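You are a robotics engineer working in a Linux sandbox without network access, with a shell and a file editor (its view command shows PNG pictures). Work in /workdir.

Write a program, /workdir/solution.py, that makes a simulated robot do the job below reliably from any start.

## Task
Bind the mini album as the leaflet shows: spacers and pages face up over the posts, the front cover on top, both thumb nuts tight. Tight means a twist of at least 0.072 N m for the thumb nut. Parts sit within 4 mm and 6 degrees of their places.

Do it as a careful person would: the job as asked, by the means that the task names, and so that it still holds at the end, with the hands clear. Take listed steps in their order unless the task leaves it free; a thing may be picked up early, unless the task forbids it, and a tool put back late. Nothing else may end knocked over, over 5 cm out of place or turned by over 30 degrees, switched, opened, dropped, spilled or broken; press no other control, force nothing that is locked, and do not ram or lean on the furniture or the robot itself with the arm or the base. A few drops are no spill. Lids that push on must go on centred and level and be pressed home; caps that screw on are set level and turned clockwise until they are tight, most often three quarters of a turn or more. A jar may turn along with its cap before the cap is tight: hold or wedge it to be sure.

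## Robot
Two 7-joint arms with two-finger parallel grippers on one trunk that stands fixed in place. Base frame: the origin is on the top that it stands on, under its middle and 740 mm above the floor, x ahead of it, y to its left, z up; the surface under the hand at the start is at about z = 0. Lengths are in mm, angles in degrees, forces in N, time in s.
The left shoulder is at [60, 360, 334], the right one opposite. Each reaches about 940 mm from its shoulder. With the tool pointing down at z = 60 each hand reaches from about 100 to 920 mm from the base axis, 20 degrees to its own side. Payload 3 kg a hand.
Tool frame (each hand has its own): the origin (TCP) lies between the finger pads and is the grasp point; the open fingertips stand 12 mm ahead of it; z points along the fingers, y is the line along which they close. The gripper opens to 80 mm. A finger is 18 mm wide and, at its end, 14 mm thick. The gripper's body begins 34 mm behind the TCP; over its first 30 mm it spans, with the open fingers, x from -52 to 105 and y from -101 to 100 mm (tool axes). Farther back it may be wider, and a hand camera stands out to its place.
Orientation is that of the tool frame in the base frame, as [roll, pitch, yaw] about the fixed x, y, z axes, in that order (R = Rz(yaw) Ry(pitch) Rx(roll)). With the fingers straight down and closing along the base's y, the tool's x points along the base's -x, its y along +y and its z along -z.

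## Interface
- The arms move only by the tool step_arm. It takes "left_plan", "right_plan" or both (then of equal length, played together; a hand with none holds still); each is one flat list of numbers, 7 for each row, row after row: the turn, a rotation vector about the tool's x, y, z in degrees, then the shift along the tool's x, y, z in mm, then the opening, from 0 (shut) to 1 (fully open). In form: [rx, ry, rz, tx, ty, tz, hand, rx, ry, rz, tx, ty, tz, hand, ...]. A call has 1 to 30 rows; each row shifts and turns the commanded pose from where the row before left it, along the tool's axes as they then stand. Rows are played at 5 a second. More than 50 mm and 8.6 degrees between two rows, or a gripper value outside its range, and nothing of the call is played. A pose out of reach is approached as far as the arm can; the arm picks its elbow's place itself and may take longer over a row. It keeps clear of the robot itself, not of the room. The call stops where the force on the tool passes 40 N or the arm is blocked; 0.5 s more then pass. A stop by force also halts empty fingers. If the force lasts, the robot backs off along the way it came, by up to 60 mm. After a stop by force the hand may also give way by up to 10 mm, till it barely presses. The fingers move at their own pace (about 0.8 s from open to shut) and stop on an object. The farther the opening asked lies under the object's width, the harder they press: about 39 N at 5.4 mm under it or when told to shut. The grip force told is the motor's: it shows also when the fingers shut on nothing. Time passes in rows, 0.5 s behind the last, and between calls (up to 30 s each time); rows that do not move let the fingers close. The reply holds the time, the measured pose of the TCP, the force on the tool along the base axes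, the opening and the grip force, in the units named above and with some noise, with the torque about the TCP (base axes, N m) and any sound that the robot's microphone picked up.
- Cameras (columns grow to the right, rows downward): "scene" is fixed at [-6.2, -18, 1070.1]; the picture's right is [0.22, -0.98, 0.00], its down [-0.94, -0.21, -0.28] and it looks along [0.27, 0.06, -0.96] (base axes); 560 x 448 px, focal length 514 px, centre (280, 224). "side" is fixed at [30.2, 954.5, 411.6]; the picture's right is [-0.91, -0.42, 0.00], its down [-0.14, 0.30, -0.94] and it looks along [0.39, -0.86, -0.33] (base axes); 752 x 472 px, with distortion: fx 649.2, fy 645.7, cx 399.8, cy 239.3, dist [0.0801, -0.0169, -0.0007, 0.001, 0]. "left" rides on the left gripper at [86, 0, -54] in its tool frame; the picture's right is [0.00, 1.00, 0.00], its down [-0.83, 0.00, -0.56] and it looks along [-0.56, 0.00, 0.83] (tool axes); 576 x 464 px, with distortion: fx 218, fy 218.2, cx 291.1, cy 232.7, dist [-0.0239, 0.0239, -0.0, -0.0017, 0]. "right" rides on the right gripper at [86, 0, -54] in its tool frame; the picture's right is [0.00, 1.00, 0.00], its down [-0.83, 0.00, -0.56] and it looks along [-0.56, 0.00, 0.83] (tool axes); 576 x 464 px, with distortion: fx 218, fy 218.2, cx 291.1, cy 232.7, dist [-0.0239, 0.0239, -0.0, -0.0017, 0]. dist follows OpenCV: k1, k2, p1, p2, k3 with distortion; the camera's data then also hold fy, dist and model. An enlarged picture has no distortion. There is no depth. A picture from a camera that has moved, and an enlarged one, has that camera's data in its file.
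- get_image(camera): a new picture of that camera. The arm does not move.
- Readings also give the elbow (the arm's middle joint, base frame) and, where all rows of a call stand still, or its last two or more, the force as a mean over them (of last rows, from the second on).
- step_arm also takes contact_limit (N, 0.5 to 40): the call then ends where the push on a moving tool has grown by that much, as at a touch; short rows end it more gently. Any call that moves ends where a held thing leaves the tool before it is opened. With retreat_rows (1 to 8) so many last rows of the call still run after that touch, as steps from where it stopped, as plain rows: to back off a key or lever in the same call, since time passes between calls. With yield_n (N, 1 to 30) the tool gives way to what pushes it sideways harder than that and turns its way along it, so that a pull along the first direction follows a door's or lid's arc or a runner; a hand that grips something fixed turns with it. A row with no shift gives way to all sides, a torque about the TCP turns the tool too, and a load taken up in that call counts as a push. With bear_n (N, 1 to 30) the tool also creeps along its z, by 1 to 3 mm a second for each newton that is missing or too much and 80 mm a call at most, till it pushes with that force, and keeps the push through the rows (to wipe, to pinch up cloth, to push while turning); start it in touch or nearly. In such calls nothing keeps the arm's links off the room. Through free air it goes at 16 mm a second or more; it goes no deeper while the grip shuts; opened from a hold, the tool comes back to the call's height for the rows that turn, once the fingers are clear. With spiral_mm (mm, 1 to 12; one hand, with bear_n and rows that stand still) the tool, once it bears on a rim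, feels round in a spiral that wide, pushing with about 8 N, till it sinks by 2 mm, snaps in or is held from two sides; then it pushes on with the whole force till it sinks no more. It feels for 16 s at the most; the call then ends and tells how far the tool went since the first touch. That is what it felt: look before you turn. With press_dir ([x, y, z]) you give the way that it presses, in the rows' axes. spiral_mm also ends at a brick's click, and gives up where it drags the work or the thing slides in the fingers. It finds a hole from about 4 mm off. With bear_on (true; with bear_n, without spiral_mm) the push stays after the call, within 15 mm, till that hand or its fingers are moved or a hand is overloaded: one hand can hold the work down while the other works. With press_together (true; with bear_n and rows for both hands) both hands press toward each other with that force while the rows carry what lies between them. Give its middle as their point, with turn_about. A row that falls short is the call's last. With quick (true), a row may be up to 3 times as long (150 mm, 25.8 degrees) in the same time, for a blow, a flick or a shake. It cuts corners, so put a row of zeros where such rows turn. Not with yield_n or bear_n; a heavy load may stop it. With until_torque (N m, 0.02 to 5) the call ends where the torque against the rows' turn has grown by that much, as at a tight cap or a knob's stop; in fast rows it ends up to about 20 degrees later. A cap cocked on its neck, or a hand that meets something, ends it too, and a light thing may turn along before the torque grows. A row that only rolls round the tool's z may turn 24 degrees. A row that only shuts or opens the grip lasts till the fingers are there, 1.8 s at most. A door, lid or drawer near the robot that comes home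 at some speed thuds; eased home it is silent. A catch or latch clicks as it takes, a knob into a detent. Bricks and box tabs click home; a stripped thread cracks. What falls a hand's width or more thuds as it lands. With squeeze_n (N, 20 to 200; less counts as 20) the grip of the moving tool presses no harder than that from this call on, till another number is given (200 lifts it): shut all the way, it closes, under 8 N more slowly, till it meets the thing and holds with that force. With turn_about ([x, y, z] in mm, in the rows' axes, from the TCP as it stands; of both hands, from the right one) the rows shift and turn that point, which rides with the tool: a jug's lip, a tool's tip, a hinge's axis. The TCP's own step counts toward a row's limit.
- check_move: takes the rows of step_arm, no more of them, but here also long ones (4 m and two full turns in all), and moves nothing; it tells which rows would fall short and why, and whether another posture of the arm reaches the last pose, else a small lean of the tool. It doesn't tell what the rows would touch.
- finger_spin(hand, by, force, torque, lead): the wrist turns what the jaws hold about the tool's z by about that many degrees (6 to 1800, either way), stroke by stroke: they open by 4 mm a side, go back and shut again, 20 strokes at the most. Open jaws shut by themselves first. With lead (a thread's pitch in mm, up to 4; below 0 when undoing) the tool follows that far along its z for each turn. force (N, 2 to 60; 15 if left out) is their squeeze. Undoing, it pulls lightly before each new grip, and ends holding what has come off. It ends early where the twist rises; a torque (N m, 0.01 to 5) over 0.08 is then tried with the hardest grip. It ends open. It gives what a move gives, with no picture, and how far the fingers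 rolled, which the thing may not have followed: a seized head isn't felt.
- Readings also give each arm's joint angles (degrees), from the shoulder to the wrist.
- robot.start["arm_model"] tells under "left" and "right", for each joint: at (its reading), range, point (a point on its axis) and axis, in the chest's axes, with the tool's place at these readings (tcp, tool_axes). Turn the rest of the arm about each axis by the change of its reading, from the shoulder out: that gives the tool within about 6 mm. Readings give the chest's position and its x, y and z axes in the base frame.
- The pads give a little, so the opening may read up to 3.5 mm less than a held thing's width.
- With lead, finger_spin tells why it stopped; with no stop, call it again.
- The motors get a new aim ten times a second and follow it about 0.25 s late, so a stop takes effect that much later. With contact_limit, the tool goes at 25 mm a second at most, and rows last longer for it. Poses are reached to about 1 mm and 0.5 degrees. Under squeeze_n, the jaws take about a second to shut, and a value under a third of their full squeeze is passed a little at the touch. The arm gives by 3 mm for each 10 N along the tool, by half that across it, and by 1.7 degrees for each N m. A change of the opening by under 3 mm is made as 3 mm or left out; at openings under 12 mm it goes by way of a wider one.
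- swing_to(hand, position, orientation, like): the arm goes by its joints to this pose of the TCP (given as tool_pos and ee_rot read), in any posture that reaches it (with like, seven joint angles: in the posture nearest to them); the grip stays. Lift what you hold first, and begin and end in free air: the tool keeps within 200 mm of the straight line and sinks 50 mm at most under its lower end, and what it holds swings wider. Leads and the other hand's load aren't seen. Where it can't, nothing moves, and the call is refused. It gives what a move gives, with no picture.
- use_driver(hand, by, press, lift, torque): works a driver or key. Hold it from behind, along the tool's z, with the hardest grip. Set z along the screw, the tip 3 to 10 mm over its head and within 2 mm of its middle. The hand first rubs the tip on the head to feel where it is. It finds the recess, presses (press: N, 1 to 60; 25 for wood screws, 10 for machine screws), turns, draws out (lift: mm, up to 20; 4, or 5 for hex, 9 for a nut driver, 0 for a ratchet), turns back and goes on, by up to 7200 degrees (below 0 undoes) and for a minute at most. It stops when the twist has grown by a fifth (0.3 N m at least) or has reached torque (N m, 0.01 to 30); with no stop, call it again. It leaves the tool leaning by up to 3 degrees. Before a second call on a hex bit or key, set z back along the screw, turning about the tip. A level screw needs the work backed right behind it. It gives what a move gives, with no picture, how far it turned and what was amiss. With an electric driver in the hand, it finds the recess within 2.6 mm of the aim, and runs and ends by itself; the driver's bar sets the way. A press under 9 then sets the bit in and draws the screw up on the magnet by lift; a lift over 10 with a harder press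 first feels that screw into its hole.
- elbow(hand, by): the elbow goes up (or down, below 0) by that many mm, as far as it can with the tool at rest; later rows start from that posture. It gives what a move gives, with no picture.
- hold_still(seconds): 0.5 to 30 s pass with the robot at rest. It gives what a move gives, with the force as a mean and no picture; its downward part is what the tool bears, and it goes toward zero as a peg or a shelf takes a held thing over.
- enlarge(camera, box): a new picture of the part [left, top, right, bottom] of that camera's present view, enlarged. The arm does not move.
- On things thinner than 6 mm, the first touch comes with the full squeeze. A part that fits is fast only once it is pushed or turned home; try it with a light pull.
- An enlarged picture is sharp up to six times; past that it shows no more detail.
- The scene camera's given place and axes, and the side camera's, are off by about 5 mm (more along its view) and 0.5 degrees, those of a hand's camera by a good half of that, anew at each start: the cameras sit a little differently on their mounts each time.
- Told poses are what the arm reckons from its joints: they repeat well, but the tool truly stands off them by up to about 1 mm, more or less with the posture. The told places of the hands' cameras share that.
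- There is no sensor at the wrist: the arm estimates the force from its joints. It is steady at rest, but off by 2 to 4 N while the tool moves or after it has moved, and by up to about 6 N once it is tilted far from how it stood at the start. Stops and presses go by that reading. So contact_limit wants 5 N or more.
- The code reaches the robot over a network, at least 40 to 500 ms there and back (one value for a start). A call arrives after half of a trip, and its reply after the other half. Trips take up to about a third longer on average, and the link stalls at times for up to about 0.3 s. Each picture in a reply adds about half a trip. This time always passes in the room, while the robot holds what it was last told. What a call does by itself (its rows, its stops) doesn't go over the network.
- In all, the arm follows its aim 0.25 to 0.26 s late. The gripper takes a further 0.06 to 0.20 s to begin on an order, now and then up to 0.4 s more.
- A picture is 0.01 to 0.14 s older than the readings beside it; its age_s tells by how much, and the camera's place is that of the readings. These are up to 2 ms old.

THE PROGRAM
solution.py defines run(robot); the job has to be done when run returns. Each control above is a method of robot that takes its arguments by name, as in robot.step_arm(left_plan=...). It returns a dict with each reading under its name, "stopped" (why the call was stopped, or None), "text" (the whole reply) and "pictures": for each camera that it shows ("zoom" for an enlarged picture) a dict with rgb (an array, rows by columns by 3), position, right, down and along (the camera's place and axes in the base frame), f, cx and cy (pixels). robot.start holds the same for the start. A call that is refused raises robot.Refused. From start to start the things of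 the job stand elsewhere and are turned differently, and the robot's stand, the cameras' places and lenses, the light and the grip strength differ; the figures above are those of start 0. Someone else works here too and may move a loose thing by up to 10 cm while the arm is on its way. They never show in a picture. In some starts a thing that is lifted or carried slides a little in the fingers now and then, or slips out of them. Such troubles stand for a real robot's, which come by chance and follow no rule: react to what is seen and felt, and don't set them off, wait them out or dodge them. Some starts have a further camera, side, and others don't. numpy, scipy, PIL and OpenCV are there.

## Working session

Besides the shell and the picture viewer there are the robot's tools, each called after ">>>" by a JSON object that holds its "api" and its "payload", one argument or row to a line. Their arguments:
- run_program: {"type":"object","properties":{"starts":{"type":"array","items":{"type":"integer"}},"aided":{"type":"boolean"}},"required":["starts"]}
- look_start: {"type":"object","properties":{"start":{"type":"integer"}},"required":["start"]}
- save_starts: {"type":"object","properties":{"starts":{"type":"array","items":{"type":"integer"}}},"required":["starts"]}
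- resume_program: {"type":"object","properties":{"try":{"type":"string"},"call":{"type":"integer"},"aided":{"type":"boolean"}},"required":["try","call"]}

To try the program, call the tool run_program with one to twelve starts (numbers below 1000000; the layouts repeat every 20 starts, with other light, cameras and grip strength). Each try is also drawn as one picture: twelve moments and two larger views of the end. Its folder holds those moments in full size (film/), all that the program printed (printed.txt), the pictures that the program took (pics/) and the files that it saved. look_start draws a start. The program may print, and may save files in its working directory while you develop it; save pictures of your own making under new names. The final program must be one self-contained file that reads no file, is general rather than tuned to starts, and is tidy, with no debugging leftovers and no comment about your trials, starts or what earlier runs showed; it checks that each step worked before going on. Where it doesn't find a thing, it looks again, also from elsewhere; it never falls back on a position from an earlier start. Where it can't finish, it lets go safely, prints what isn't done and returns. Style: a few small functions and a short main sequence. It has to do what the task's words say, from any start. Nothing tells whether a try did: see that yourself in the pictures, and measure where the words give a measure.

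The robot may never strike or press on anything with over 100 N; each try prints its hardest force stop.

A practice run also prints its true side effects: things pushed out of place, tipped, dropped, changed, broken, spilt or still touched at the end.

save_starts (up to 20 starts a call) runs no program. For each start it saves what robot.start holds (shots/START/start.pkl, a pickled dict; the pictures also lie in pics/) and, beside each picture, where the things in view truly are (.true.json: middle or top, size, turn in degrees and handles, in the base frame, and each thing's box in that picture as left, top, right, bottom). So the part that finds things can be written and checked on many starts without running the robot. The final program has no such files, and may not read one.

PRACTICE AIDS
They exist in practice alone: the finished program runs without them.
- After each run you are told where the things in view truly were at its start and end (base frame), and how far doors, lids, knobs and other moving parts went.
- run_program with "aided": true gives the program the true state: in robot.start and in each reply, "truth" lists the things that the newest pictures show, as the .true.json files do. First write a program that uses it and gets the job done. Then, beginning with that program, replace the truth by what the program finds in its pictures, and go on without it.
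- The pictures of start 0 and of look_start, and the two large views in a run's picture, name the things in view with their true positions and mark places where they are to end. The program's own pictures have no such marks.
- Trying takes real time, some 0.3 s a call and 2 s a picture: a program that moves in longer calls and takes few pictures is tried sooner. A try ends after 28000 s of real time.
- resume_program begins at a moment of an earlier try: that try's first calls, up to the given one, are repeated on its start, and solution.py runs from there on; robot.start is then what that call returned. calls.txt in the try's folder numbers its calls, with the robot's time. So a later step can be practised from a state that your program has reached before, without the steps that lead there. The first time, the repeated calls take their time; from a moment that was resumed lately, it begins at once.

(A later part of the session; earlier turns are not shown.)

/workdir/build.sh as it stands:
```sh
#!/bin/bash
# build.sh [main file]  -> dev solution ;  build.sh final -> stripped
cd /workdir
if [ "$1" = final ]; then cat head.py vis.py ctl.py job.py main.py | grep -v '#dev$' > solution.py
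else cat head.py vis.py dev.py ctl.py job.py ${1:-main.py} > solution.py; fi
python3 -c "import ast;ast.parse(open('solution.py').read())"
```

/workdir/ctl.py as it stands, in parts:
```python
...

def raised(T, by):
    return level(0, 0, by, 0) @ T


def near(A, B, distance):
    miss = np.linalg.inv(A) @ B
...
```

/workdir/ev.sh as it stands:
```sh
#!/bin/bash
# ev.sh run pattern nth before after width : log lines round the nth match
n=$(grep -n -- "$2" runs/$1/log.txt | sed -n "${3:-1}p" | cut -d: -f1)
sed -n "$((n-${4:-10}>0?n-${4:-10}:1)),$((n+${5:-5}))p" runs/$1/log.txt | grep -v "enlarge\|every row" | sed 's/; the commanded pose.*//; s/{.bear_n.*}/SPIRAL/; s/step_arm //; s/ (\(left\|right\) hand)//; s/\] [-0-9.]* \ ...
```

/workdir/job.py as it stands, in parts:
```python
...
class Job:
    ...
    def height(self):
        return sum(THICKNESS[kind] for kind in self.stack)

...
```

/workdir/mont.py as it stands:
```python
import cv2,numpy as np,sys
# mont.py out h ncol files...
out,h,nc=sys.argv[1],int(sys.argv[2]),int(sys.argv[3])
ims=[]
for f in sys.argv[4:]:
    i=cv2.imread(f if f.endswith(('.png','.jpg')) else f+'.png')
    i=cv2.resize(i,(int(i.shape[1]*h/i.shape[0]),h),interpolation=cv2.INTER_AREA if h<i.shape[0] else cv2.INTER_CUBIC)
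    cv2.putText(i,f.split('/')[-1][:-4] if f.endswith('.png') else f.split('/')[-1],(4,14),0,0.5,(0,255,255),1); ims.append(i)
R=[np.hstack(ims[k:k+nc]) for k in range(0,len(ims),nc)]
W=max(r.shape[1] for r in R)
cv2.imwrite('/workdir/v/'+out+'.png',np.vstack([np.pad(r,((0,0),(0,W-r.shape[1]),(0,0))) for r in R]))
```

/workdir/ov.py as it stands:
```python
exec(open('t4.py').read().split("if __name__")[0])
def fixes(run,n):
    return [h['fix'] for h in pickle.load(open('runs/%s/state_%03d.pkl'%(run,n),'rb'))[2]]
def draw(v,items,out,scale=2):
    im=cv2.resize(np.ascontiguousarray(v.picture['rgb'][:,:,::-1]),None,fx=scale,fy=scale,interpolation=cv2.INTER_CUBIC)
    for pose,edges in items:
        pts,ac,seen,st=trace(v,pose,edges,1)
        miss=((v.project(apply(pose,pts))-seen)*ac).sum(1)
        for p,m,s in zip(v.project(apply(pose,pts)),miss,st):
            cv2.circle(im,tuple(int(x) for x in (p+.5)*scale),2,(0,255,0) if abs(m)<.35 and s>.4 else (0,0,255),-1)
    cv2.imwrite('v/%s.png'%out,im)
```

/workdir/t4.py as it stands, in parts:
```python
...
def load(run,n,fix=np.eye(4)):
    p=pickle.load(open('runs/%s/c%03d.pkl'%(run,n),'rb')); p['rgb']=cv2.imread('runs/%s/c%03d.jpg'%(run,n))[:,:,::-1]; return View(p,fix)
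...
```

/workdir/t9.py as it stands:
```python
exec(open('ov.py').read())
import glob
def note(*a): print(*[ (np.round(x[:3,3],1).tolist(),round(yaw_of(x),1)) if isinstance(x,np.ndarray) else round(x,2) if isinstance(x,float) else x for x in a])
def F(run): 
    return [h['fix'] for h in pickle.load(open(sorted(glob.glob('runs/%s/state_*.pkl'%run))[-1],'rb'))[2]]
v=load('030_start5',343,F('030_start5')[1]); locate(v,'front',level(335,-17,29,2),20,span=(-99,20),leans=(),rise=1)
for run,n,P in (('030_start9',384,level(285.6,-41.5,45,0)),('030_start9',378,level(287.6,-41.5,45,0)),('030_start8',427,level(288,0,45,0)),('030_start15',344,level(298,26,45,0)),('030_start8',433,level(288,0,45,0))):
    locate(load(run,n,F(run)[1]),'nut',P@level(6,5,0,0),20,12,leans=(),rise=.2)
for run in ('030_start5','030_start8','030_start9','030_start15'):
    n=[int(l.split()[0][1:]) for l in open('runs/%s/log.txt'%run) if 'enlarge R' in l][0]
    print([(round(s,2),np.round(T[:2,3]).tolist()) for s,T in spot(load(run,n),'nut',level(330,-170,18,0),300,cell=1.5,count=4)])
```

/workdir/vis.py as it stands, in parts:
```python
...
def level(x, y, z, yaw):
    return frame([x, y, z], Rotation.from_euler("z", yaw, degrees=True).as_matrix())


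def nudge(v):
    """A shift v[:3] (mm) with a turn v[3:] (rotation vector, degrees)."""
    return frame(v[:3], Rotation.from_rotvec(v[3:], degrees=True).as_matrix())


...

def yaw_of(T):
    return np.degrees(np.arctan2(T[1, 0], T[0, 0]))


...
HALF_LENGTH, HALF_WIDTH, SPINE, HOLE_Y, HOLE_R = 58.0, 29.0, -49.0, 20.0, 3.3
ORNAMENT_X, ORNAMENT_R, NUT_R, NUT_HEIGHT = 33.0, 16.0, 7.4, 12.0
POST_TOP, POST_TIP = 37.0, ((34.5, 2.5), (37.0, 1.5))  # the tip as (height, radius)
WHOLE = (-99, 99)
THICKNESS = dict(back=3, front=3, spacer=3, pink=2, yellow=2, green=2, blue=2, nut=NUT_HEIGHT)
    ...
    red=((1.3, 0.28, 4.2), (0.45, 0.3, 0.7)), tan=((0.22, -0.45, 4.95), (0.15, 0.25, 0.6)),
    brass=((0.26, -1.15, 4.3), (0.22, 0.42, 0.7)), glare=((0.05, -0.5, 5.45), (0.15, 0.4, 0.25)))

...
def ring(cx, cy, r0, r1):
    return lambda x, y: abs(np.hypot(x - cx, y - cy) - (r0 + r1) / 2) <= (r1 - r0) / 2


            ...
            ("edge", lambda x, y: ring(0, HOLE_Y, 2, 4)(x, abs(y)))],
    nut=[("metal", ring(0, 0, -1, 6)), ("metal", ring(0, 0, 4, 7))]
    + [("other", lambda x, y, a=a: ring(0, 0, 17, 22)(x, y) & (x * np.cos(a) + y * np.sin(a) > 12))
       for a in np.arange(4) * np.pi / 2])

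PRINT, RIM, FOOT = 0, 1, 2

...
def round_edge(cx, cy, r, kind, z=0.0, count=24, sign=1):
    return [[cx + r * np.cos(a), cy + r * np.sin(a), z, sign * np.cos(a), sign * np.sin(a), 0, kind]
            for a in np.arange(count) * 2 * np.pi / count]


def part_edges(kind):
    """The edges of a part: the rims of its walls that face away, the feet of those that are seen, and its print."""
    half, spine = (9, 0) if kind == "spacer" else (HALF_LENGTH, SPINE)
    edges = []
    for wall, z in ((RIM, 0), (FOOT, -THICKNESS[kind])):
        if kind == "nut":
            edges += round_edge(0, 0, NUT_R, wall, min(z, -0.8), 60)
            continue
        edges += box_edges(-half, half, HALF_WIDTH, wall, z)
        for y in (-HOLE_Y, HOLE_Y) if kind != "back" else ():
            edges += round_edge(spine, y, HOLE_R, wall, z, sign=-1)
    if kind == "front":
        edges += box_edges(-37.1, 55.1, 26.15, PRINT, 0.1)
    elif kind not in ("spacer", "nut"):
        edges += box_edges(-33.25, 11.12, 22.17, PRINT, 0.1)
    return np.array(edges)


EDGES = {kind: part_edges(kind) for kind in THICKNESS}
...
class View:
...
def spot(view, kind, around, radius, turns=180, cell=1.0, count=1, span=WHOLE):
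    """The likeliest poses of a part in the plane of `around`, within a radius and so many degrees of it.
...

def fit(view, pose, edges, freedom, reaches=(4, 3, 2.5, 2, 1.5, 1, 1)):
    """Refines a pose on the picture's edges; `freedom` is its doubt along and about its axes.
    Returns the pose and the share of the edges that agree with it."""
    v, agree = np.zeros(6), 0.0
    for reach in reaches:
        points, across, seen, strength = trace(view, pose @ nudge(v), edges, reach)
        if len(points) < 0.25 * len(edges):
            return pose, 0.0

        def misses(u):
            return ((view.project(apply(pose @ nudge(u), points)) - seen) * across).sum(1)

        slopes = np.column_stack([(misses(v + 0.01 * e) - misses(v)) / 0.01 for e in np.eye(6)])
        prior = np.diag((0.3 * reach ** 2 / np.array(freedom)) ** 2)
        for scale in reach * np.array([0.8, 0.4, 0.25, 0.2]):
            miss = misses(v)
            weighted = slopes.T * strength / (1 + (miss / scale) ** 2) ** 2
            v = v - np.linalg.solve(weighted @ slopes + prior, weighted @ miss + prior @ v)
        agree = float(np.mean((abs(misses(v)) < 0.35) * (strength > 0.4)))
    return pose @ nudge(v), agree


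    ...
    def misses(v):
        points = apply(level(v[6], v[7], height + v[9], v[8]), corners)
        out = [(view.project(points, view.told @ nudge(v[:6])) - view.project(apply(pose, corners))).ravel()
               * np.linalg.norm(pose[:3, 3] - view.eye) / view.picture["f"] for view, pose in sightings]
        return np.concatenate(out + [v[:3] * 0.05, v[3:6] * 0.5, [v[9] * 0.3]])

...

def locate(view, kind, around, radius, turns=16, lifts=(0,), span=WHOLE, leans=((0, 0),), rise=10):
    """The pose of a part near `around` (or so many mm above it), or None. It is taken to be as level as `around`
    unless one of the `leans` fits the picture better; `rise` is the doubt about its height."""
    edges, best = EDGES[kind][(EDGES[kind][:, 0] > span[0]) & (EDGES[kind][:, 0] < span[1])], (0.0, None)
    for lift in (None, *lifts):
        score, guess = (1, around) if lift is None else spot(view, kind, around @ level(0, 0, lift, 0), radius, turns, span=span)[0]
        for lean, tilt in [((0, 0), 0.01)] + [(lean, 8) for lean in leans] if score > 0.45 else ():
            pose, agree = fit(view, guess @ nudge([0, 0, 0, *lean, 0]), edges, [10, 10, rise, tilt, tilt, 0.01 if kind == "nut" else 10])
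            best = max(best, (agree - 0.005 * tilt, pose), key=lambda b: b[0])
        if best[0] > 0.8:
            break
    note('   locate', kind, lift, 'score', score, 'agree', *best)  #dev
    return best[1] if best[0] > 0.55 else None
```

View /workdir/v/o.png

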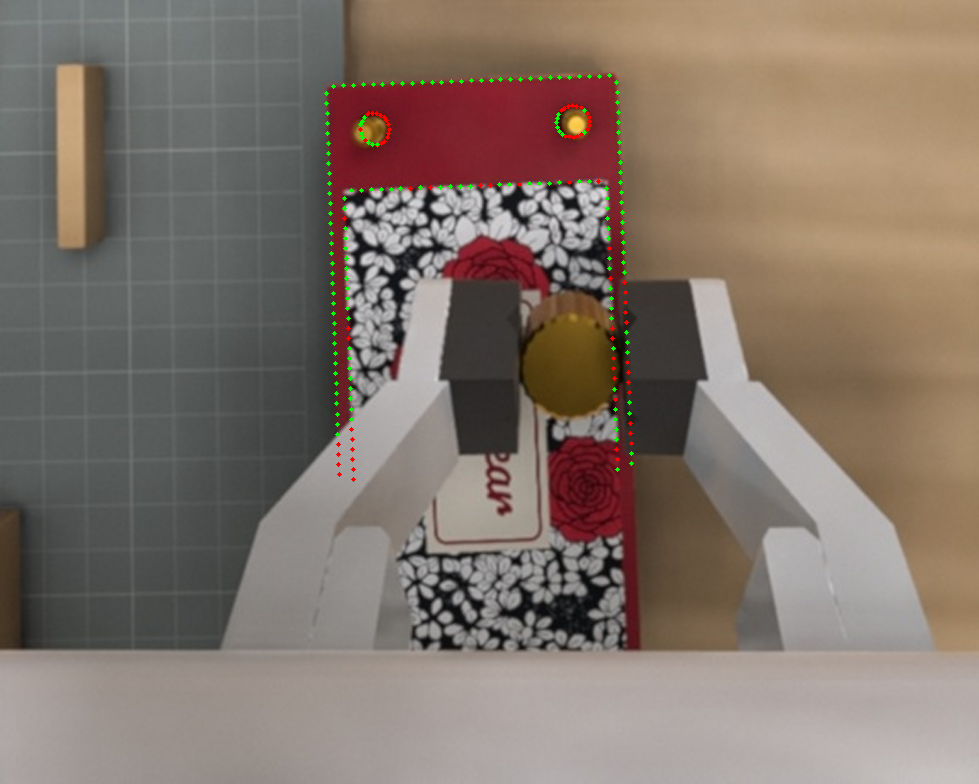

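```bash
cd /workdir; python3 - <<'EOF'
s=open('vis.py').read()
def rep(a,b):
    global s
    assert s.count(a)==1,(s.count(a),a)
    s=s.replace(a,b)
i=s.index("def locate(")
s=s[:i]+'''def locate(view, kind, around, radius, turns=16, lifts=(0,), span=WHOLE, leans=((0, 0),), rise=10):
    """The pose of a part near `around` (or so many mm above it), or None. It is taken to be as level as `around`
    unless one of the `leans` fits the picture better; `rise` is the doubt about its height."""
    edges, best = EDGES[kind][(EDGES[kind][:, 0] > span[0]) & (EDGES[kind][:, 0] < span[1])], (0.0, None)
    turn, reaches = (0.01, (4, 3, 2.5, 2, 2)) if kind == "nut" else (10, (4, 3, 2.5, 2, 1.5, 1, 1))
    starts = [(level(x, 0, 0, 0), 0.01) for x in (0, -4, 4)] + [(nudge([0, 0, 0, *lean, 0]), 8) for lean in leans]
    for lift in (None, *lifts):
        score, guess = (1, around) if lift is None else spot(view, kind, raised(around, lift), radius, turns, span=span)[0]
        for start, tilt in starts if score > 0.45 else ():
            pose, agree = fit(view, guess @ start, edges, [10, 10, rise, tilt, tilt, turn], reaches)
            best = max(best, (agree - 0.005 * tilt, pose), key=lambda b: b[0])
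        if best[0] > 0.8:
            break
    note('   locate', kind, lift, 'score', score, 'agree', *best)  #dev
    return best[1] if best[0] > 0.55 else None
'''
rep("def fit(view, pose, edges, freedom, reaches=(4, 3, 2.5, 2, 1.5, 1, 1)):","def fit(view, pose, edges, freedom, reaches):")
rep("(abs(misses(v)) < 0.35)","(abs(misses(v)) < 0.35 * max(1, reach))")
rep('''    half, spine = (9, 0) if kind == "spacer" else (HALF_LENGTH, SPINE)
    edges = []
    for wall, z in ((RIM, 0), (FOOT, -THICKNESS[kind])):
        if kind == "nut":
            edges += round_edge(0, 0, NUT_R, wall, min(z, -0.8), 60)
            continue
''','''    if kind == "nut":
        return np.array(round_edge(0, 0, NUT_R, PRINT, -0.35, 60))
    half, spine = (9, 0) if kind == "spacer" else (HALF_LENGTH, SPINE)
    edges = []
    for wall, z in ((RIM, 0), (FOOT, -THICKNESS[kind])):
''')
rep('''elif kind not in ("spacer", "nut"):''','''elif kind != "spacer":''')
rep("33.0, 16.0, 7.4, 12.0","33.0, 16.0, 7.1, 12.0")
rep('''    + [("other", lambda x, y, a=a: ring(0, 0, 17, 22)(x, y) & (x * np.cos(a) + y * np.sin(a) > 12))
       for a in np.arange(4) * np.pi / 2])''','''    + [("other", ring(16 * np.cos(a), 16 * np.sin(a), -1, 5)) for a in np.arange(6) * np.pi / 3])''')
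rep('''def yaw_of(T):''','''def raised(T, by):
    return level(0, 0, by, 0) @ T


def yaw_of(T):''')
rep("glare=((0.05, -0.5, 5.45), (0.15, 0.4, 0.25))","glare=((0.04, -0.45, 5.48), (0.12, 0.35, 0.2))")
open('vis.py','w').write(s)
s=open('ctl.py').read()
rep('''def raised(T, by):
    return level(0, 0, by, 0) @ T


''','')
open('ctl.py','w').write(s)
EOF
cat >> t9.py <<'EOF'
for run in ('016_start0','016_start6','006_start12','006_start14','006_start2','006_start3'):
  try:
    n=[int(l.split()[0][1:]) for l in open('runs/%s/log.txt'%run) if 'enlarge R' in l][0]
    print([(round(s,2),np.round(T[:2,3]).tolist()) for s,T in spot(load(run,n),'nut',level(330,-170,18,0),300,cell=1.5,count=4)])
  except Exception as e: print(run,e)
EOF
python3 t9.py
```

```text
   locate front 0 score 0.86 agree 0.69 ([331.3, -18.6, 29.0], np.float64(2.4))
   locate nut None score 1 agree 1.0 ([286.6, -41.4, 45.0], np.float64(0.0))
   locate nut 0 score 0.91 agree 0.93 ([287.5, -41.6, 45.0], np.float64(-0.0))
   locate nut None score 1 agree 0.88 ([288.7, -0.4, 45.0], np.float64(-0.0))
   locate nut 0 score 0.9 agree 0.87 ([296.3, 26.4, 45.0], np.float64(-0.0))
   locate nut None score 1 agree 1.0 ([287.5, -0.0, 45.0], np.float64(0.0))
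[(0.9, [375.0, -280.0]), (0.9, [300.0, -266.0]), (0.76, [480.0, -6.0]), (0.75, [543.0, -101.0])]
[(0.93, [348.0, -276.0]), (0.92, [288.0, -274.0]), (0.74, [268.0, -190.0]), (0.74, [476.0, 2.0])]
[(0.92, [321.0, -278.0]), (0.92, [381.0, -281.0]), (0.75, [484.0, -347.0]), (0.75, [114.0, -306.0])]
[(0.91, [378.0, -244.0]), (0.91, [312.0, -250.0]), (0.83, [393.0, 98.0]), (0.77, [544.0, -77.0])]
[(0.93, [356.0, -288.0]), (0.93, [414.0, -280.0]), (0.76, [480.0, -20.0]), (0.76, [478.0, -358.0])]
[(0.88, [309.0, -254.0]), (0.88, [348.0, -258.0]), (0.76, [285.0, -166.0]), (0.75, [274.0, 96.0])]
006_start12 [Errno 2] No such file or directory: 'runs/006_start12/log.txt'
006_start14 [Errno 2] No such file or directory: 'runs/006_start14/log.txt'
006_start2 [Errno 2] No such file or directory: 'runs/006_start2/log.txt'
006_start3 [Errno 2] No such file or directory: 'runs/006_start3/log.txt'
```

```bash
cd /workdir; python3 - <<'EOF'
s=open('vis.py').read()
a=s[s.index('    nut=[("metal"'):s.index('PRINT, RIM, FOOT')]
s=s.replace(a,'''    nut=[(name, ring(far * np.cos(a), far * np.sin(a), -1, size))
         for name, far, size in (("metal", 3.5, 3), ("other", 16, 5)) for a in np.arange(6) * np.pi / 3])

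''')
open('vis.py','w').write(s)
EOF
python3 t9.py | grep -v Errno; ./build.sh
```

```text
   locate front 0 score 0.86 agree 0.69 ([331.3, -18.6, 29.0], np.float64(2.4))
   locate nut None score 1 agree 1.0 ([286.6, -41.4, 45.0], np.float64(0.0))
   locate nut 0 score 0.93 agree 0.93 ([287.5, -41.6, 45.0], np.float64(-0.0))
   locate nut None score 1 agree 0.88 ([288.7, -0.4, 45.0], np.float64(-0.0))
   locate nut 0 score 0.93 agree 0.87 ([296.3, 26.4, 45.0], np.float64(-0.0))
   locate nut None score 1 agree 1.0 ([287.5, -0.0, 45.0], np.float64(0.0))
[(0.91, [375.0, -280.0]), (0.9, [300.0, -266.0]), (0.72, [279.0, -186.0]), (0.7, [318.0, -185.0])]
[(0.93, [348.0, -276.0]), (0.93, [286.0, -275.0]), (0.74, [268.0, -190.0]), (0.71, [310.0, -191.0])]
[(0.93, [381.0, -281.0]), (0.93, [321.0, -278.0]), (0.73, [306.0, -194.0]), (0.7, [346.0, -196.0])]
[(0.92, [378.0, -244.0]), (0.91, [312.0, -250.0]), (0.78, [392.0, 98.0]), (0.72, [303.0, -166.0])]
[(0.94, [414.0, -280.0]), (0.94, [356.0, -288.0]), (0.72, [362.0, -206.0]), (0.72, [320.0, -206.0])]
[(0.87, [348.0, -258.0]), (0.87, [309.0, -256.0]), (0.69, [285.0, -166.0]), (0.67, [338.0, -76.0])]
```

>>> {"api": "run_program", "payload": {
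  "starts": [0,1,5,8,9,15]
}}

```text
start 0: the program ran to its end; ended at 909 s after 460 calls; force stops 1, the hardest at 40 N; side effects: none; picture: runs/031_start0/film.png
truly, at the start (base frame, mm): album back cover middle [359.0, 105.0, 18.0], turned 173.0 degrees; spacer strip middle [221.0, -115.0, 16.0], turned -80.0 degrees; pink album page middle [365.0, 336.0, 17.0], turned -85.0 degrees; spacer strip middle [230.0, -164.0, 16.0], turned -80.0 degrees; yellow album page middle [331.0, -160.0, 17.0], turned -80.0 degrees; spacer strip middle [239.0, -213.0, 16.0], turned -80.0 degrees; green album page middle [457.0, 420.0, 17.0], turned -85.0 degrees; spacer strip middle [247.0, -262.0, 16.0], turned -80.0 degrees; blue album page middle [261.0, 372.0, 17.0], turned -85.0 degrees; spacer strip middle [256.0, -312.0, 16.0], turned -80.0 degrees; album front cover middle [432.0, -159.0, 16.0], turned -80.0 degrees; thumb nut middle [353.0, -284.0, 12.0], turned 100.0 degrees; thumb nut middle [412.0, -274.0, 12.0], turned 100.0 degrees; mini album leaflet middle [650.0, 108.0, 133.0], turned -90.0 degrees; mini album parts board middle [339.0, -206.0, 7.0], turned -80.0 degrees; mini album parts board middle [360.0, 385.0, 7.0], turned -85.0 degrees
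truly, at the end (base frame, mm): album back cover middle [329.0, -26.0, 18.0], turned 13.0 degrees; spacer strip middle [281.0, -38.0, 4.0], turned 14.0 degrees; pink album page middle [333.0, -26.0, 8.0], turned 13.0 degrees; spacer strip middle [282.0, -38.0, 9.0], turned 13.0 degrees; yellow album page middle [333.0, -25.0, 13.0], turned 13.0 degrees; spacer strip middle [281.0, -38.0, 14.0], turned 14.0 degrees; green album page middle [332.0, -25.0, 18.0], turned 14.0 degrees; spacer strip middle [281.0, -37.0, 19.0], turned 13.0 degrees; blue album page middle [333.0, -26.0, 23.0], turned 13.0 degrees; spacer strip middle [281.0, -37.0, 24.0], turned 14.0 degrees; album front cover middle [328.0, -25.0, 27.0], turned 14.0 degrees; thumb nut middle [353.0, -284.0, 12.0], turned 100.0 degrees; thumb nut middle [286.0, -19.0, 34.0], turned 106.0 degrees; mini album parts board middle [339.0, -206.0, 7.0], turned -80.0 degrees; mini album parts board middle [363.0, 385.0, 7.0], turned -85.0 degrees
Trying again: the left hand was stopped: stopped in row 6 (left hand): the held thing left the tool; the commanded pose is now the measured one.
Trying again: the nut part is not seated.
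Trying again: the fingers missed the nut part.
Trying again: the fingers missed the nut part.
Trying again: the fingers missed the nut part.
Trying again: the nut part is not where it was.
Trying again: the nut part is not where it was.
Not done: the nut part is not where it was. Not on the posts: nut, nut. The nuts are not both tight.

start 1: the program ran to its end; ended at 1093 s after 404 calls; force stops 0; side effects: none; picture: runs/031_start1/film.png
truly, at the start (base frame, mm): album back cover middle [387.0, 151.0, 18.0], turned -127.0 degrees; spacer strip middle [246.0, -79.0, 16.0], turned -91.0 degrees; pink album page middle [368.0, 350.0, 17.0], turned -87.0 degrees; spacer strip middle [245.0, -129.0, 16.0], turned -91.0 degrees; yellow album page middle [345.0, -144.0, 17.0], turned -91.0 degrees; spacer strip middle [244.0, -179.0, 16.0], turned -91.0 degrees; green album page middle [464.0, 430.0, 17.0], turned -87.0 degrees; spacer strip middle [244.0, -229.0, 16.0], turned -91.0 degrees; blue album page middle [266.0, 389.0, 17.0], turned -87.0 degrees; spacer strip middle [243.0, -279.0, 16.0], turned -91.0 degrees; album front cover middle [445.0, -162.0, 16.0], turned -91.0 degrees; thumb nut middle [343.0, -270.0, 12.0], turned 89.0 degrees; thumb nut middle [386.0, -255.0, 12.0], turned -131.0 degrees; mini album leaflet middle [649.0, 94.0, 133.0], turned -91.0 degrees; mini album parts board middle [344.0, -190.0, 7.0], turned -91.0 degrees; mini album parts board middle [365.0, 399.0, 7.0], turned -87.0 degrees
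truly, at the end (base frame, mm): album back cover middle [346.0, -21.0, 18.0], turned 1.0 degrees; spacer strip middle [297.0, -22.0, 4.0], turned 1.0 degrees; pink album page middle [350.0, -22.0, 8.0], turned 1.0 degrees; spacer strip middle [297.0, -22.0, 9.0], turned 1.0 degrees; yellow album page middle [350.0, -22.0, 13.0], turned 1.0 degrees; spacer strip middle [297.0, -22.0, 14.0], turned 1.0 degrees; green album page middle [350.0, -21.0, 18.0], turned 1.0 degrees; spacer strip middle [297.0, -22.0, 19.0], turned 1.0 degrees; blue album page middle [350.0, -21.0, 23.0], turned 1.0 degrees; spacer strip middle [297.0, -22.0, 24.0], turned 1.0 degrees; album front cover middle [346.0, -22.0, 27.0], turned 1.0 degrees; thumb nut middle [298.0, -42.0, 34.0], turned 66.0 degrees; thumb nut middle [297.0, -2.0, 34.0], turned -154.0 degrees; mini album parts board middle [344.0, -193.0, 7.0], turned -91.0 degrees; mini album parts board middle [365.0, 399.0, 7.0], turned -87.0 degrees
Trying again: the album is not where it was.
The album is bound.

start 5: the program ran to its end; ended at 1259 s after 429 calls; force stops 0; side effects: none; picture: runs/031_start5/film.png
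truly, at the start (base frame, mm): album back cover middle [332.0, 113.0, 18.0], turned 77.0 degrees; spacer strip middle [189.0, -83.0, 16.0], turned -89.0 degrees; pink album page middle [306.0, 357.0, 17.0], turned -94.0 degrees; spacer strip middle [191.0, -133.0, 16.0], turned -89.0 degrees; yellow album page middle [291.0, -145.0, 17.0], turned -89.0 degrees; spacer strip middle [192.0, -183.0, 16.0], turned -89.0 degrees; green album page middle [410.0, 425.0, 17.0], turned -94.0 degrees; spacer strip middle [193.0, -233.0, 16.0], turned -89.0 degrees; blue album page middle [209.0, 408.0, 17.0], turned -94.0 degrees; spacer strip middle [194.0, -283.0, 16.0], turned -89.0 degrees; album front cover middle [391.0, -158.0, 16.0], turned -89.0 degrees; thumb nut middle [294.0, -271.0, 12.0], turned 91.0 degrees; thumb nut middle [371.0, -284.0, 12.0], turned -79.0 degrees; mini album leaflet middle [591.0, 93.0, 133.0], turned -89.0 degrees
truly, at the end (base frame, mm): album back cover middle [337.0, -22.0, 18.0], turned 2.0 degrees; spacer strip middle [288.0, -24.0, 4.0], turned 2.0 degrees; pink album page middle [341.0, -22.0, 8.0], turned 2.0 degrees; spacer strip middle [288.0, -25.0, 9.0], turned 2.0 degrees; yellow album page middle [341.0, -22.0, 13.0], turned 2.0 degrees; spacer strip middle [288.0, -24.0, 14.0], turned 2.0 degrees; green album page middle [340.0, -22.0, 18.0], turned 2.0 degrees; spacer strip middle [288.0, -25.0, 19.0], turned 2.0 degrees; blue album page middle [340.0, -23.0, 23.0], turned 2.0 degrees; spacer strip middle [288.0, -25.0, 24.0], turned 2.0 degrees; album front cover middle [336.0, -23.0, 27.0], turned 2.0 degrees; thumb nut middle [287.0, -4.0, 34.0], turned 69.0 degrees; thumb nut middle [288.0, -44.0, 34.0], turned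 -104.0 degrees; mini album parts board middle [292.0, -195.0, 7.0], turned -89.0 degrees; mini album parts board middle [309.0, 406.0, 7.0], turned -94.0 degrees
Trying again: the album is not where it was.
Trying again: the album is not where it was.
The album is bound.

start 8: the program ran to its end; ended at 467 s after 235 calls; force stops 0; side effects: none; picture: runs/031_start8/film.png
truly, at the start (base frame, mm): album back cover middle [297.0, 144.0, 18.0], turned -123.0 degrees; spacer strip middle [194.0, -80.0, 16.0], turned -92.0 degrees; pink album page middle [309.0, 339.0, 17.0], turned -91.0 degrees; spacer strip middle [192.0, -130.0, 16.0], turned -92.0 degrees; yellow album page middle [292.0, -147.0, 17.0], turned -92.0 degrees; spacer strip middle [191.0, -180.0, 16.0], turned -92.0 degrees; green album page middle [410.0, 412.0, 17.0], turned -91.0 degrees; spacer strip middle [189.0, -230.0, 16.0], turned -92.0 degrees; blue album page middle [209.0, 386.0, 17.0], turned -91.0 degrees; spacer strip middle [188.0, -280.0, 16.0], turned -92.0 degrees; album front cover middle [391.0, -166.0, 16.0], turned -92.0 degrees; thumb nut middle [288.0, -273.0, 12.0], turned 88.0 degrees; thumb nut middle [348.0, -275.0, 12.0], turned 88.0 degrees; mini album leaflet middle [583.0, 115.0, 133.0], turned -91.0 degrees; mini album parts board middle [309.0, 388.0, 7.0], turned -91.0 degrees
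truly, at the end (base frame, mm): album back cover middle [337.0, 111.0, 18.0], turned -90.0 degrees; spacer strip middle [337.0, 160.0, 4.0], turned -90.0 degrees; pink album page middle [336.0, 107.0, 8.0], turned -90.0 degrees; spacer strip middle [337.0, 160.0, 9.0], turned -90.0 degrees; yellow album page middle [337.0, 107.0, 13.0], turned -90.0 degrees; spacer strip middle [337.0, 159.0, 14.0], turned -90.0 degrees; green album page middle [337.0, 107.0, 18.0], turned -90.0 degrees; spacer strip middle [337.0, 160.0, 19.0], turned -90.0 degrees; blue album page middle [209.0, 386.0, 17.0], turned -91.0 degrees; spacer strip middle [188.0, -280.0, 16.0], turned -92.0 degrees; album front cover middle [391.0, -166.0, 16.0], turned -92.0 degrees; thumb nut middle [288.0, -273.0, 12.0], turned 88.0 degrees; thumb nut middle [348.0, -275.0, 12.0], turned 88.0 degrees; mini album parts board middle [309.0, 388.0, 7.0], turned -91.0 degrees; mini album parts board middle [291.0, -193.0, 7.0], turned -92.0 degrees
Trying again: the fingers missed the blue part.
Trying again: the left hand cannot reach [210. 420.  90.].
Trying again: the left hand cannot reach [213. 422.  90.].
Trying again: the left hand cannot reach [213. 422.  90.].
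Trying again: the left hand cannot reach [213. 422.  90.].
Trying again: the left hand cannot reach [213. 422.  90.].
Not done: the left hand cannot reach [213. 422.  90.]. Not on the posts: blue, spacer, front, nut, nut. The nuts are not both tight.
While clearing the hands: the left hand cannot reach [213. 422.  90.].
While clearing the hands: the left hand cannot reach [213. 422. 120.].

start 9: the program ran to its end; ended at 649 s after 315 calls; force stops 0; side effects: none; picture: runs/031_start9/film.png
truly, at the start (base frame, mm): album back cover middle [388.0, 68.0, 18.0], turned 44.0 degrees; spacer strip middle [230.0, -82.0, 16.0], turned -93.0 degrees; pink album page middle [311.0, 297.0, 17.0], turned -91.0 degrees; spacer strip middle [227.0, -132.0, 16.0], turned -93.0 degrees; yellow album page middle [326.0, -152.0, 17.0], turned -93.0 degrees; spacer strip middle [224.0, -182.0, 16.0], turned -93.0 degrees; green album page middle [412.0, 371.0, 17.0], turned -91.0 degrees; spacer strip middle [221.0, -232.0, 16.0], turned -93.0 degrees; blue album page middle [212.0, 344.0, 17.0], turned -91.0 degrees; spacer strip middle [218.0, -282.0, 16.0], turned -93.0 degrees; album front cover middle [425.0, -173.0, 16.0], turned -93.0 degrees; thumb nut middle [319.0, -277.0, 12.0], turned 87.0 degrees; thumb nut middle [379.0, -281.0, 12.0], turned 87.0 degrees; mini album leaflet middle [643.0, 27.0, 133.0], turned -88.0 degrees; mini album parts board middle [323.0, -198.0, 7.0], turned -93.0 degrees
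truly, at the end (base frame, mm): album back cover middle [336.0, 87.0, 18.0], turned -89.0 degrees; spacer strip middle [334.0, 136.0, 4.0], turned -88.0 degrees; pink album page middle [336.0, 83.0, 8.0], turned -88.0 degrees; spacer strip middle [335.0, 136.0, 9.0], turned -88.0 degrees; yellow album page middle [336.0, 82.0, 13.0], turned -89.0 degrees; spacer strip middle [335.0, 135.0, 14.0], turned -89.0 degrees; green album page middle [336.0, 82.0, 18.0], turned -89.0 degrees; spacer strip middle [335.0, 136.0, 19.0], turned -89.0 degrees; blue album page middle [234.0, 339.0, 16.0], turned -65.0 degrees; spacer strip middle [334.0, 135.0, 22.0], turned -90.0 degrees; album front cover middle [408.0, 375.0, 16.0], turned -91.0 degrees; thumb nut middle [319.0, -277.0, 12.0], turned 87.0 degrees; thumb nut middle [379.0, -281.0, 12.0], turned 87.0 degrees; mini album parts board middle [323.0, -198.0, 7.0], turned -93.0 degrees; mini album parts board middle [312.0, 346.0, 7.0], turned -91.0 degrees
Trying again: the fingers missed the blue part.
Trying again: the album is not where it was.
Trying again: the right hand cannot reach [211. 388.  90.].
Trying again: the right hand cannot reach [211. 388.  90.].
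Trying again: the right hand cannot reach [211. 388.  90.].
Trying again: the right hand cannot reach [211. 388.  90.].
Trying again: the right hand cannot reach [211. 388.  90.].
Not done: the right hand cannot reach [211. 388.  90.]. Not on the posts: front, nut, nut. The nuts are not both tight.

start 15: the program ran to its end; ended at 1298 s after 509 calls; force stops 0; side effects: none; picture: runs/031_start15/film.png
truly, at the start (base frame, mm): album back cover middle [389.0, 122.0, 18.0], turned -159.0 degrees; spacer strip middle [236.0, -51.0, 16.0], turned -97.0 degrees; pink album page middle [310.0, 323.0, 17.0], turned -91.0 degrees; spacer strip middle [229.0, -101.0, 16.0], turned -97.0 degrees; yellow album page middle [327.0, -127.0, 17.0], turned -97.0 degrees; spacer strip middle [223.0, -150.0, 16.0], turned -97.0 degrees; green album page middle [411.0, 396.0, 17.0], turned -91.0 degrees; spacer strip middle [216.0, -200.0, 16.0], turned -97.0 degrees; blue album page middle [211.0, 370.0, 17.0], turned -91.0 degrees; spacer strip middle [210.0, -249.0, 16.0], turned -97.0 degrees; album front cover middle [424.0, -156.0, 16.0], turned -97.0 degrees; thumb nut middle [310.0, -252.0, 12.0], turned 83.0 degrees; thumb nut middle [377.0, -247.0, 12.0], turned -148.0 degrees; mini album leaflet middle [626.0, 127.0, 133.0], turned -87.0 degrees; mini album parts board middle [321.0, -173.0, 7.0], turned -97.0 degrees; mini album parts board middle [311.0, 372.0, 7.0], turned -91.0 degrees
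truly, at the end (base frame, mm): album back cover middle [341.0, 7.0, 18.0], turned -4.0 degrees; spacer strip middle [293.0, 9.0, 4.0], turned -4.0 degrees; pink album page middle [345.0, 7.0, 8.0], turned -4.0 degrees; spacer strip middle [293.0, 10.0, 9.0], turned -3.0 degrees; yellow album page middle [345.0, 6.0, 13.0], turned -4.0 degrees; spacer strip middle [292.0, 10.0, 14.0], turned -4.0 degrees; green album page middle [345.0, 7.0, 18.0], turned -4.0 degrees; spacer strip middle [292.0, 9.0, 19.0], turned -4.0 degrees; blue album page middle [345.0, 6.0, 23.0], turned -4.0 degrees; spacer strip middle [292.0, 9.0, 24.0], turned -4.0 degrees; album front cover middle [341.0, 6.0, 27.0], turned -4.0 degrees; thumb nut middle [263.0, -215.0, 12.0], turned 84.0 degrees; thumb nut middle [294.0, 30.0, 34.0], turned -156.0 degrees; mini album parts board middle [321.0, -176.0, 7.0], turned -97.0 degrees; mini album parts board middle [311.0, 372.0, 7.0], turned -91.0 degrees
Trying again: the album is not where it was.
Trying again: the album is not where it was.
Trying again: the nut part is not where it was.
Trying again: the fingers missed the nut part.
Trying again: the nut part is not where it was.
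Trying again: the nut part is not where it was.
Trying again: the nut part is not where it was.
Trying again: the nut part is not where it was.
Not done: the nut part is not where it was. Not on the posts: nut. The nuts are not both tight.
```

```bash
cd /workdir; echo "--- 0"; ./ev.sh 031_start0 '!!!!! the nut' 1 24 34 150; grep -h "hardest" runs/031_start0/log.txt | head -1 | cut -c1-200
```

```text
--- 0
   locate front 0 score 0.79 agree 0.74 [332.8 -25.0 28.2 y11.4 t0.0]
  posts 0.89 [0.0 -0.5 0.0 y-0.0 t0.0] album [333.0 -25.5 -0.8 y11.4 t0.0]
#346 R  [279.4, -15.0, 68.0] [1.5, 1.2, 0.4] 14.40 21.1 stops so far: 1, the hardest at 40 N
   locate nut 0 score 0.86 agree 0.65 [276.4 -14.3 63.6 y11.6 t0.1]
  in hand change [-3.6 1.8 -0.0 y0.0 t0.0]
#348 R  [283.5, -15.3, 54.2] [0.5, 1.6, 0.8] 14.40 21.2 stops so far: 1, the hardest at 40 N
  approach miss [0.52, -1.03, -0.15]
#349 R  [284.5, -16.4, 54.5] [0.1, 2.0, -1.4] 14.40 21.3 stops so far: 1, the hardest at 40 N
  approach miss [-0.48, 0.07, -0.45]
#350 R  [284.2, -16.3, 53.4] [0.5, 0.3, 0.9] 14.40 21.4 stops so far: 1, the hardest at 40 N
  approach miss [-0.19, -0.03, 0.66]
#351 R T [284.3, -16.2, 53.1] [-0.4, 1.1, 0.5] 14.10 21.1 stops so far: 1, the hardest at 40 N stopped in row 3: touch
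  underside 37.55 32.00 False
#352 R SPIRAL [285.7, -20.0, 45.6] [1.6, 0.9, 1.7] 14.10 20.7 the right tool went since the first touch: [1.2, -3.7, -6.5] stops so far: 1, the hardes
#353 R  [285.5, -19.8, 48.2] [-0.5, 1.8, 0.7] 14.10 20.9 stops so far: 1, the hardest at 40 N
  underside 32.65 32.00 True
#354 R G [285.5, -19.8, 48.7] [0.6, 3.5, 0.9] 27.30 0.0 stops so far: 1, the hardest at 40 N
#355 R  [285.0, -20.1, 103.2] [-0.6, 2.4, 1.5] 27.30 0.0 stops so far: 1, the hardest at 40 N
   locate front 0 score 0.79 agree 0.57 [326.8 -27.6 28.0 y13.1 t0.0]
  posts 0.99 [0.1 -0.6 0.0 y-0.5 t0.0] album [327.2 -28.5 -1.0 y12.6 t0.0]
   locate nut 0 score 0.92 agree 0.90 [284.1 -19.8 44.0 y12.6 t0.0]
  seated [8.9 -2.1 0.0 y-0.0 t0.0]
!!!!! the nut part is not seated
#357 R  [285.0, -20.1, 103.2] [-0.8, 2.5, 1.5] 27.30 0.1 stops so far: 1, the hardest at 40 N
#358 R  [326.2, -20.2, 105.6] [-2.5, 1.2, 1.3] 80.10 0.1 stops so far: 1, the hardest at 40 N
   locate front None score 1 agree 0.83 [326.7 -26.9 28.0 y13.2 t0.0]
  posts 0.96 [-0.1 -0.5 0.0 y-0.5 t0.0] album [326.9 -27.7 -1.0 y12.8 t0.0]
   locate nut 0 score 0.89 agree 0.78 [285.6 -19.1 44.0 y12.8 t0.0]
  seated [10.7 -2.4 -0.0 y0.0 t0.0]
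#360 R  [388.6, -19.5, 155.4] [-1.1, 1.1, 0.7] 80.10 0.0 stops so far: 1, the hardest at 40 N
  candidate 0.95 [279.4 -19.7 18.0 y0.0 t0.0]
  candidate 0.67 [388.4 -6.7 18.0 y0.0 t0.0]
#362 R  [394.3, -7.1, 103.7] [0.5, 2.0, 2.2] 80.10 0.1 stops so far: 1, the hardest at 40 N
   locate nut 24 score 0.44 agree 0.70 [363.0 -13.2 33.9 y-0.0 t0.0]
#364 R  [394.2, -51.5, 103.5] [0.2, 1.4, 0.5] 80.10 0.0 stops so far: 1, the hardest at 40 N
   locate nut 0 score 0.68 agree 0.70 [362.9 -14.9 34.7 y-0.0 t0.0]
  grip Grip(hand='right', x=0, y=0, heading=180, pitch=35, width=15)
#367 R  [364.8, -13.6, 90.8] [0.1, 0.6, 0.0] 33.00 0.0 stops so far: 1, the hardest at 40 N
#368 R  [364.8, -13.6, 88.6] [0.4, 0.2, 1.4] 33.00 0.0 stops so far: 1, the hardest at 40 N
   locate nut 0 score 0.57 agree 0.73 [363.1 -14.2 29.2 y0.0 t0.0]
#370 R T [362.6, -13.4, 43.8] [-1.4, 0.6, 4.4] 33.00 0.5 stops so far: 1, the hardest at 40 N
#371 R T [362.6, -13.4, 43.8] [-2.5, 0.1, 8.2] 33.00 0.0 stops so far: 1, the hardest at 40 N
#372 R G [363.8, -13.3, 43.6] [2.6, 2.6, 7.3] 0.00 11.1 stops so far: 1, the hardest at 40 N
!!!!! the fingers missed the nut part
#373 R  [362.5, -13.5, 90.2] [0.0, 1.6, -1.1] 0.00 10.9 stops so far: 1, the hardest at 40 N
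#374 R  [362.2, -13.7, 99.9] [0.2, 1.5, -1.3] 0.00 11.0 stops so far: 1, the hardest at 40 N
#375 R  [325.0, -18.6, 105.7] [0.2, 1.8, 1.5] 80.10 0.0 stops so far: 1, the hardest at 40 N
   locate front 0 score 0.87 agree 0.80 [326.2 -26.3 28.3 y13.0 t0.0]
  posts 0.93 [0.2 -0.5 0.0 y-0.3 t0.0] album [326.6 -27.0 -0.7 y12.7 t0.0]
   locate nut 0 score 0.87 agree 0.77 [285.3 -18.3 44.3 y12.7 t0.0]
#258 step_arm L {'contact_limit': 7} [358.5, 413.5, 19.3] [2.6, -0.4, -0.5] 75.90 0.00 -0.04 [-2, 16, 3, 162, 68, 5, -159] stops so far: 1, the hardest at 40 N stopped in row 13 (left hand): the force
```

```bash
cd /workdir; ./ev.sh 031_start0 '#346' 1 14 0 130 | sed 's/stops so far.*N//'; ./ev.sh 031_start0 '#258' 1 7 8 200; cd runs; python3 ../mont.py m 400 3 031_start0/c347.jpg 031_start0/c356.jpg 031_start0/c363.jpg
```

```text
#335 R  [349.6, -161.5, 90.6] [0.9, 1.5, 1.0] 56.70 0.1 
#336 elbow R {'by': 200} [349.6, -161.5, 90.6] [0.8, 1.5, 1.2] 56.70 0.1 right hand out of reach, approached as far as the arm can
#337 R  [413.4, -279.0, 91.1] [-0.9, 1.7, 1.1] 32.70 0.1 
#338 R  [413.0, -278.6, 67.7] [0.6, 1.2, 1.4] 32.70 0.1 
   locate nut 0 score 0.97 agree 1.00 [412.0 -273.0 18.0 y-0.0 t0.0]
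#340 R T [411.1, -272.6, 22.4] [-0.6, 2.1, 0.6] 32.70 0.0 
#341 R G [411.1, -272.6, 22.4] [-0.6, 2.1, 0.7] 14.40 21.1 
#342 R  [411.3, -272.9, 62.0] [1.0, 1.6, -0.9] 14.40 20.9 
#343 R  [411.0, -272.9, 65.1] [0.4, 0.4, -3.1] 14.40 21.5 
#344 R  [332.3, -17.1, 75.6] [-0.2, 2.0, 1.2] 14.40 21.3 
   locate front 0 score 0.79 agree 0.74 [332.8 -25.0 28.2 y11.4 t0.0]
  posts 0.89 [0.0 -0.5 0.0 y-0.0 t0.0] album [333.0 -25.5 -0.8 y11.4 t0.0]
#346 R  [279.4, -15.0, 68.0] [1.5, 1.2, 0.4] 14.40 21.1 
   locate blue None score 1 agree 0.92 [358.5 400.6 14.2 y-92.6 t5.4]
  grip Grip(hand='left', x=-15, y=0, heading=180, pitch=0, width=58)
#255 L  [358.7, 414.7, 89.9] [1.3, -1.7, -1.8] 75.90 0.1
#256 L  [357.8, 414.4, 63.0] [-0.8, 1.0, -0.4] 75.90 0.0
   locate blue None score 1 agree 0.93 [358.5 400.0 14.0 y-92.5 t5.4]
#258 L T [358.5, 413.5, 19.3] [2.6, -0.4, -0.5] 75.90 0.0 stops so far: 1, the hardest at 40 N stopped in row 13: the force on the tool passed its limit at 40 N (the readings are from after the stop)
#259 L G [359.2, 414.3, 18.9] [-1.0, -1.1, -0.7] 57.00 22.0 stops so far: 1, the hardest at 40 N
#260 L  [358.6, 414.0, 59.2] [0.8, -0.3, -2.3] 57.00 21.7 stops so far: 1, the hardest at 40 N
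#261 L  [358.8, 413.5, 65.1] [1.3, 2.1, -3.4] 57.00 22.2 stops so far: 1, the hardest at 40 N
#262 L  [338.6, 37.6, 84.2] [0.9, 0.3, -2.8] 57.00 21.4 stops so far: 1, the hardest at 40 N
   locate green None score 1 agree 1.00 [338.4 90.7 18.1 y-90.3 t0.0]
  posts 0.96 [-0.1 -0.2 0.0 y-0.1 t0.0] album [338.1 90.8 0.1 y-90.4 t0.0]
#264 L  [339.1, 104.6, 60.3] [0.4, 0.7, -3.7] 57.00 22.1 stops so far: 1, the hardest at 40 N
```

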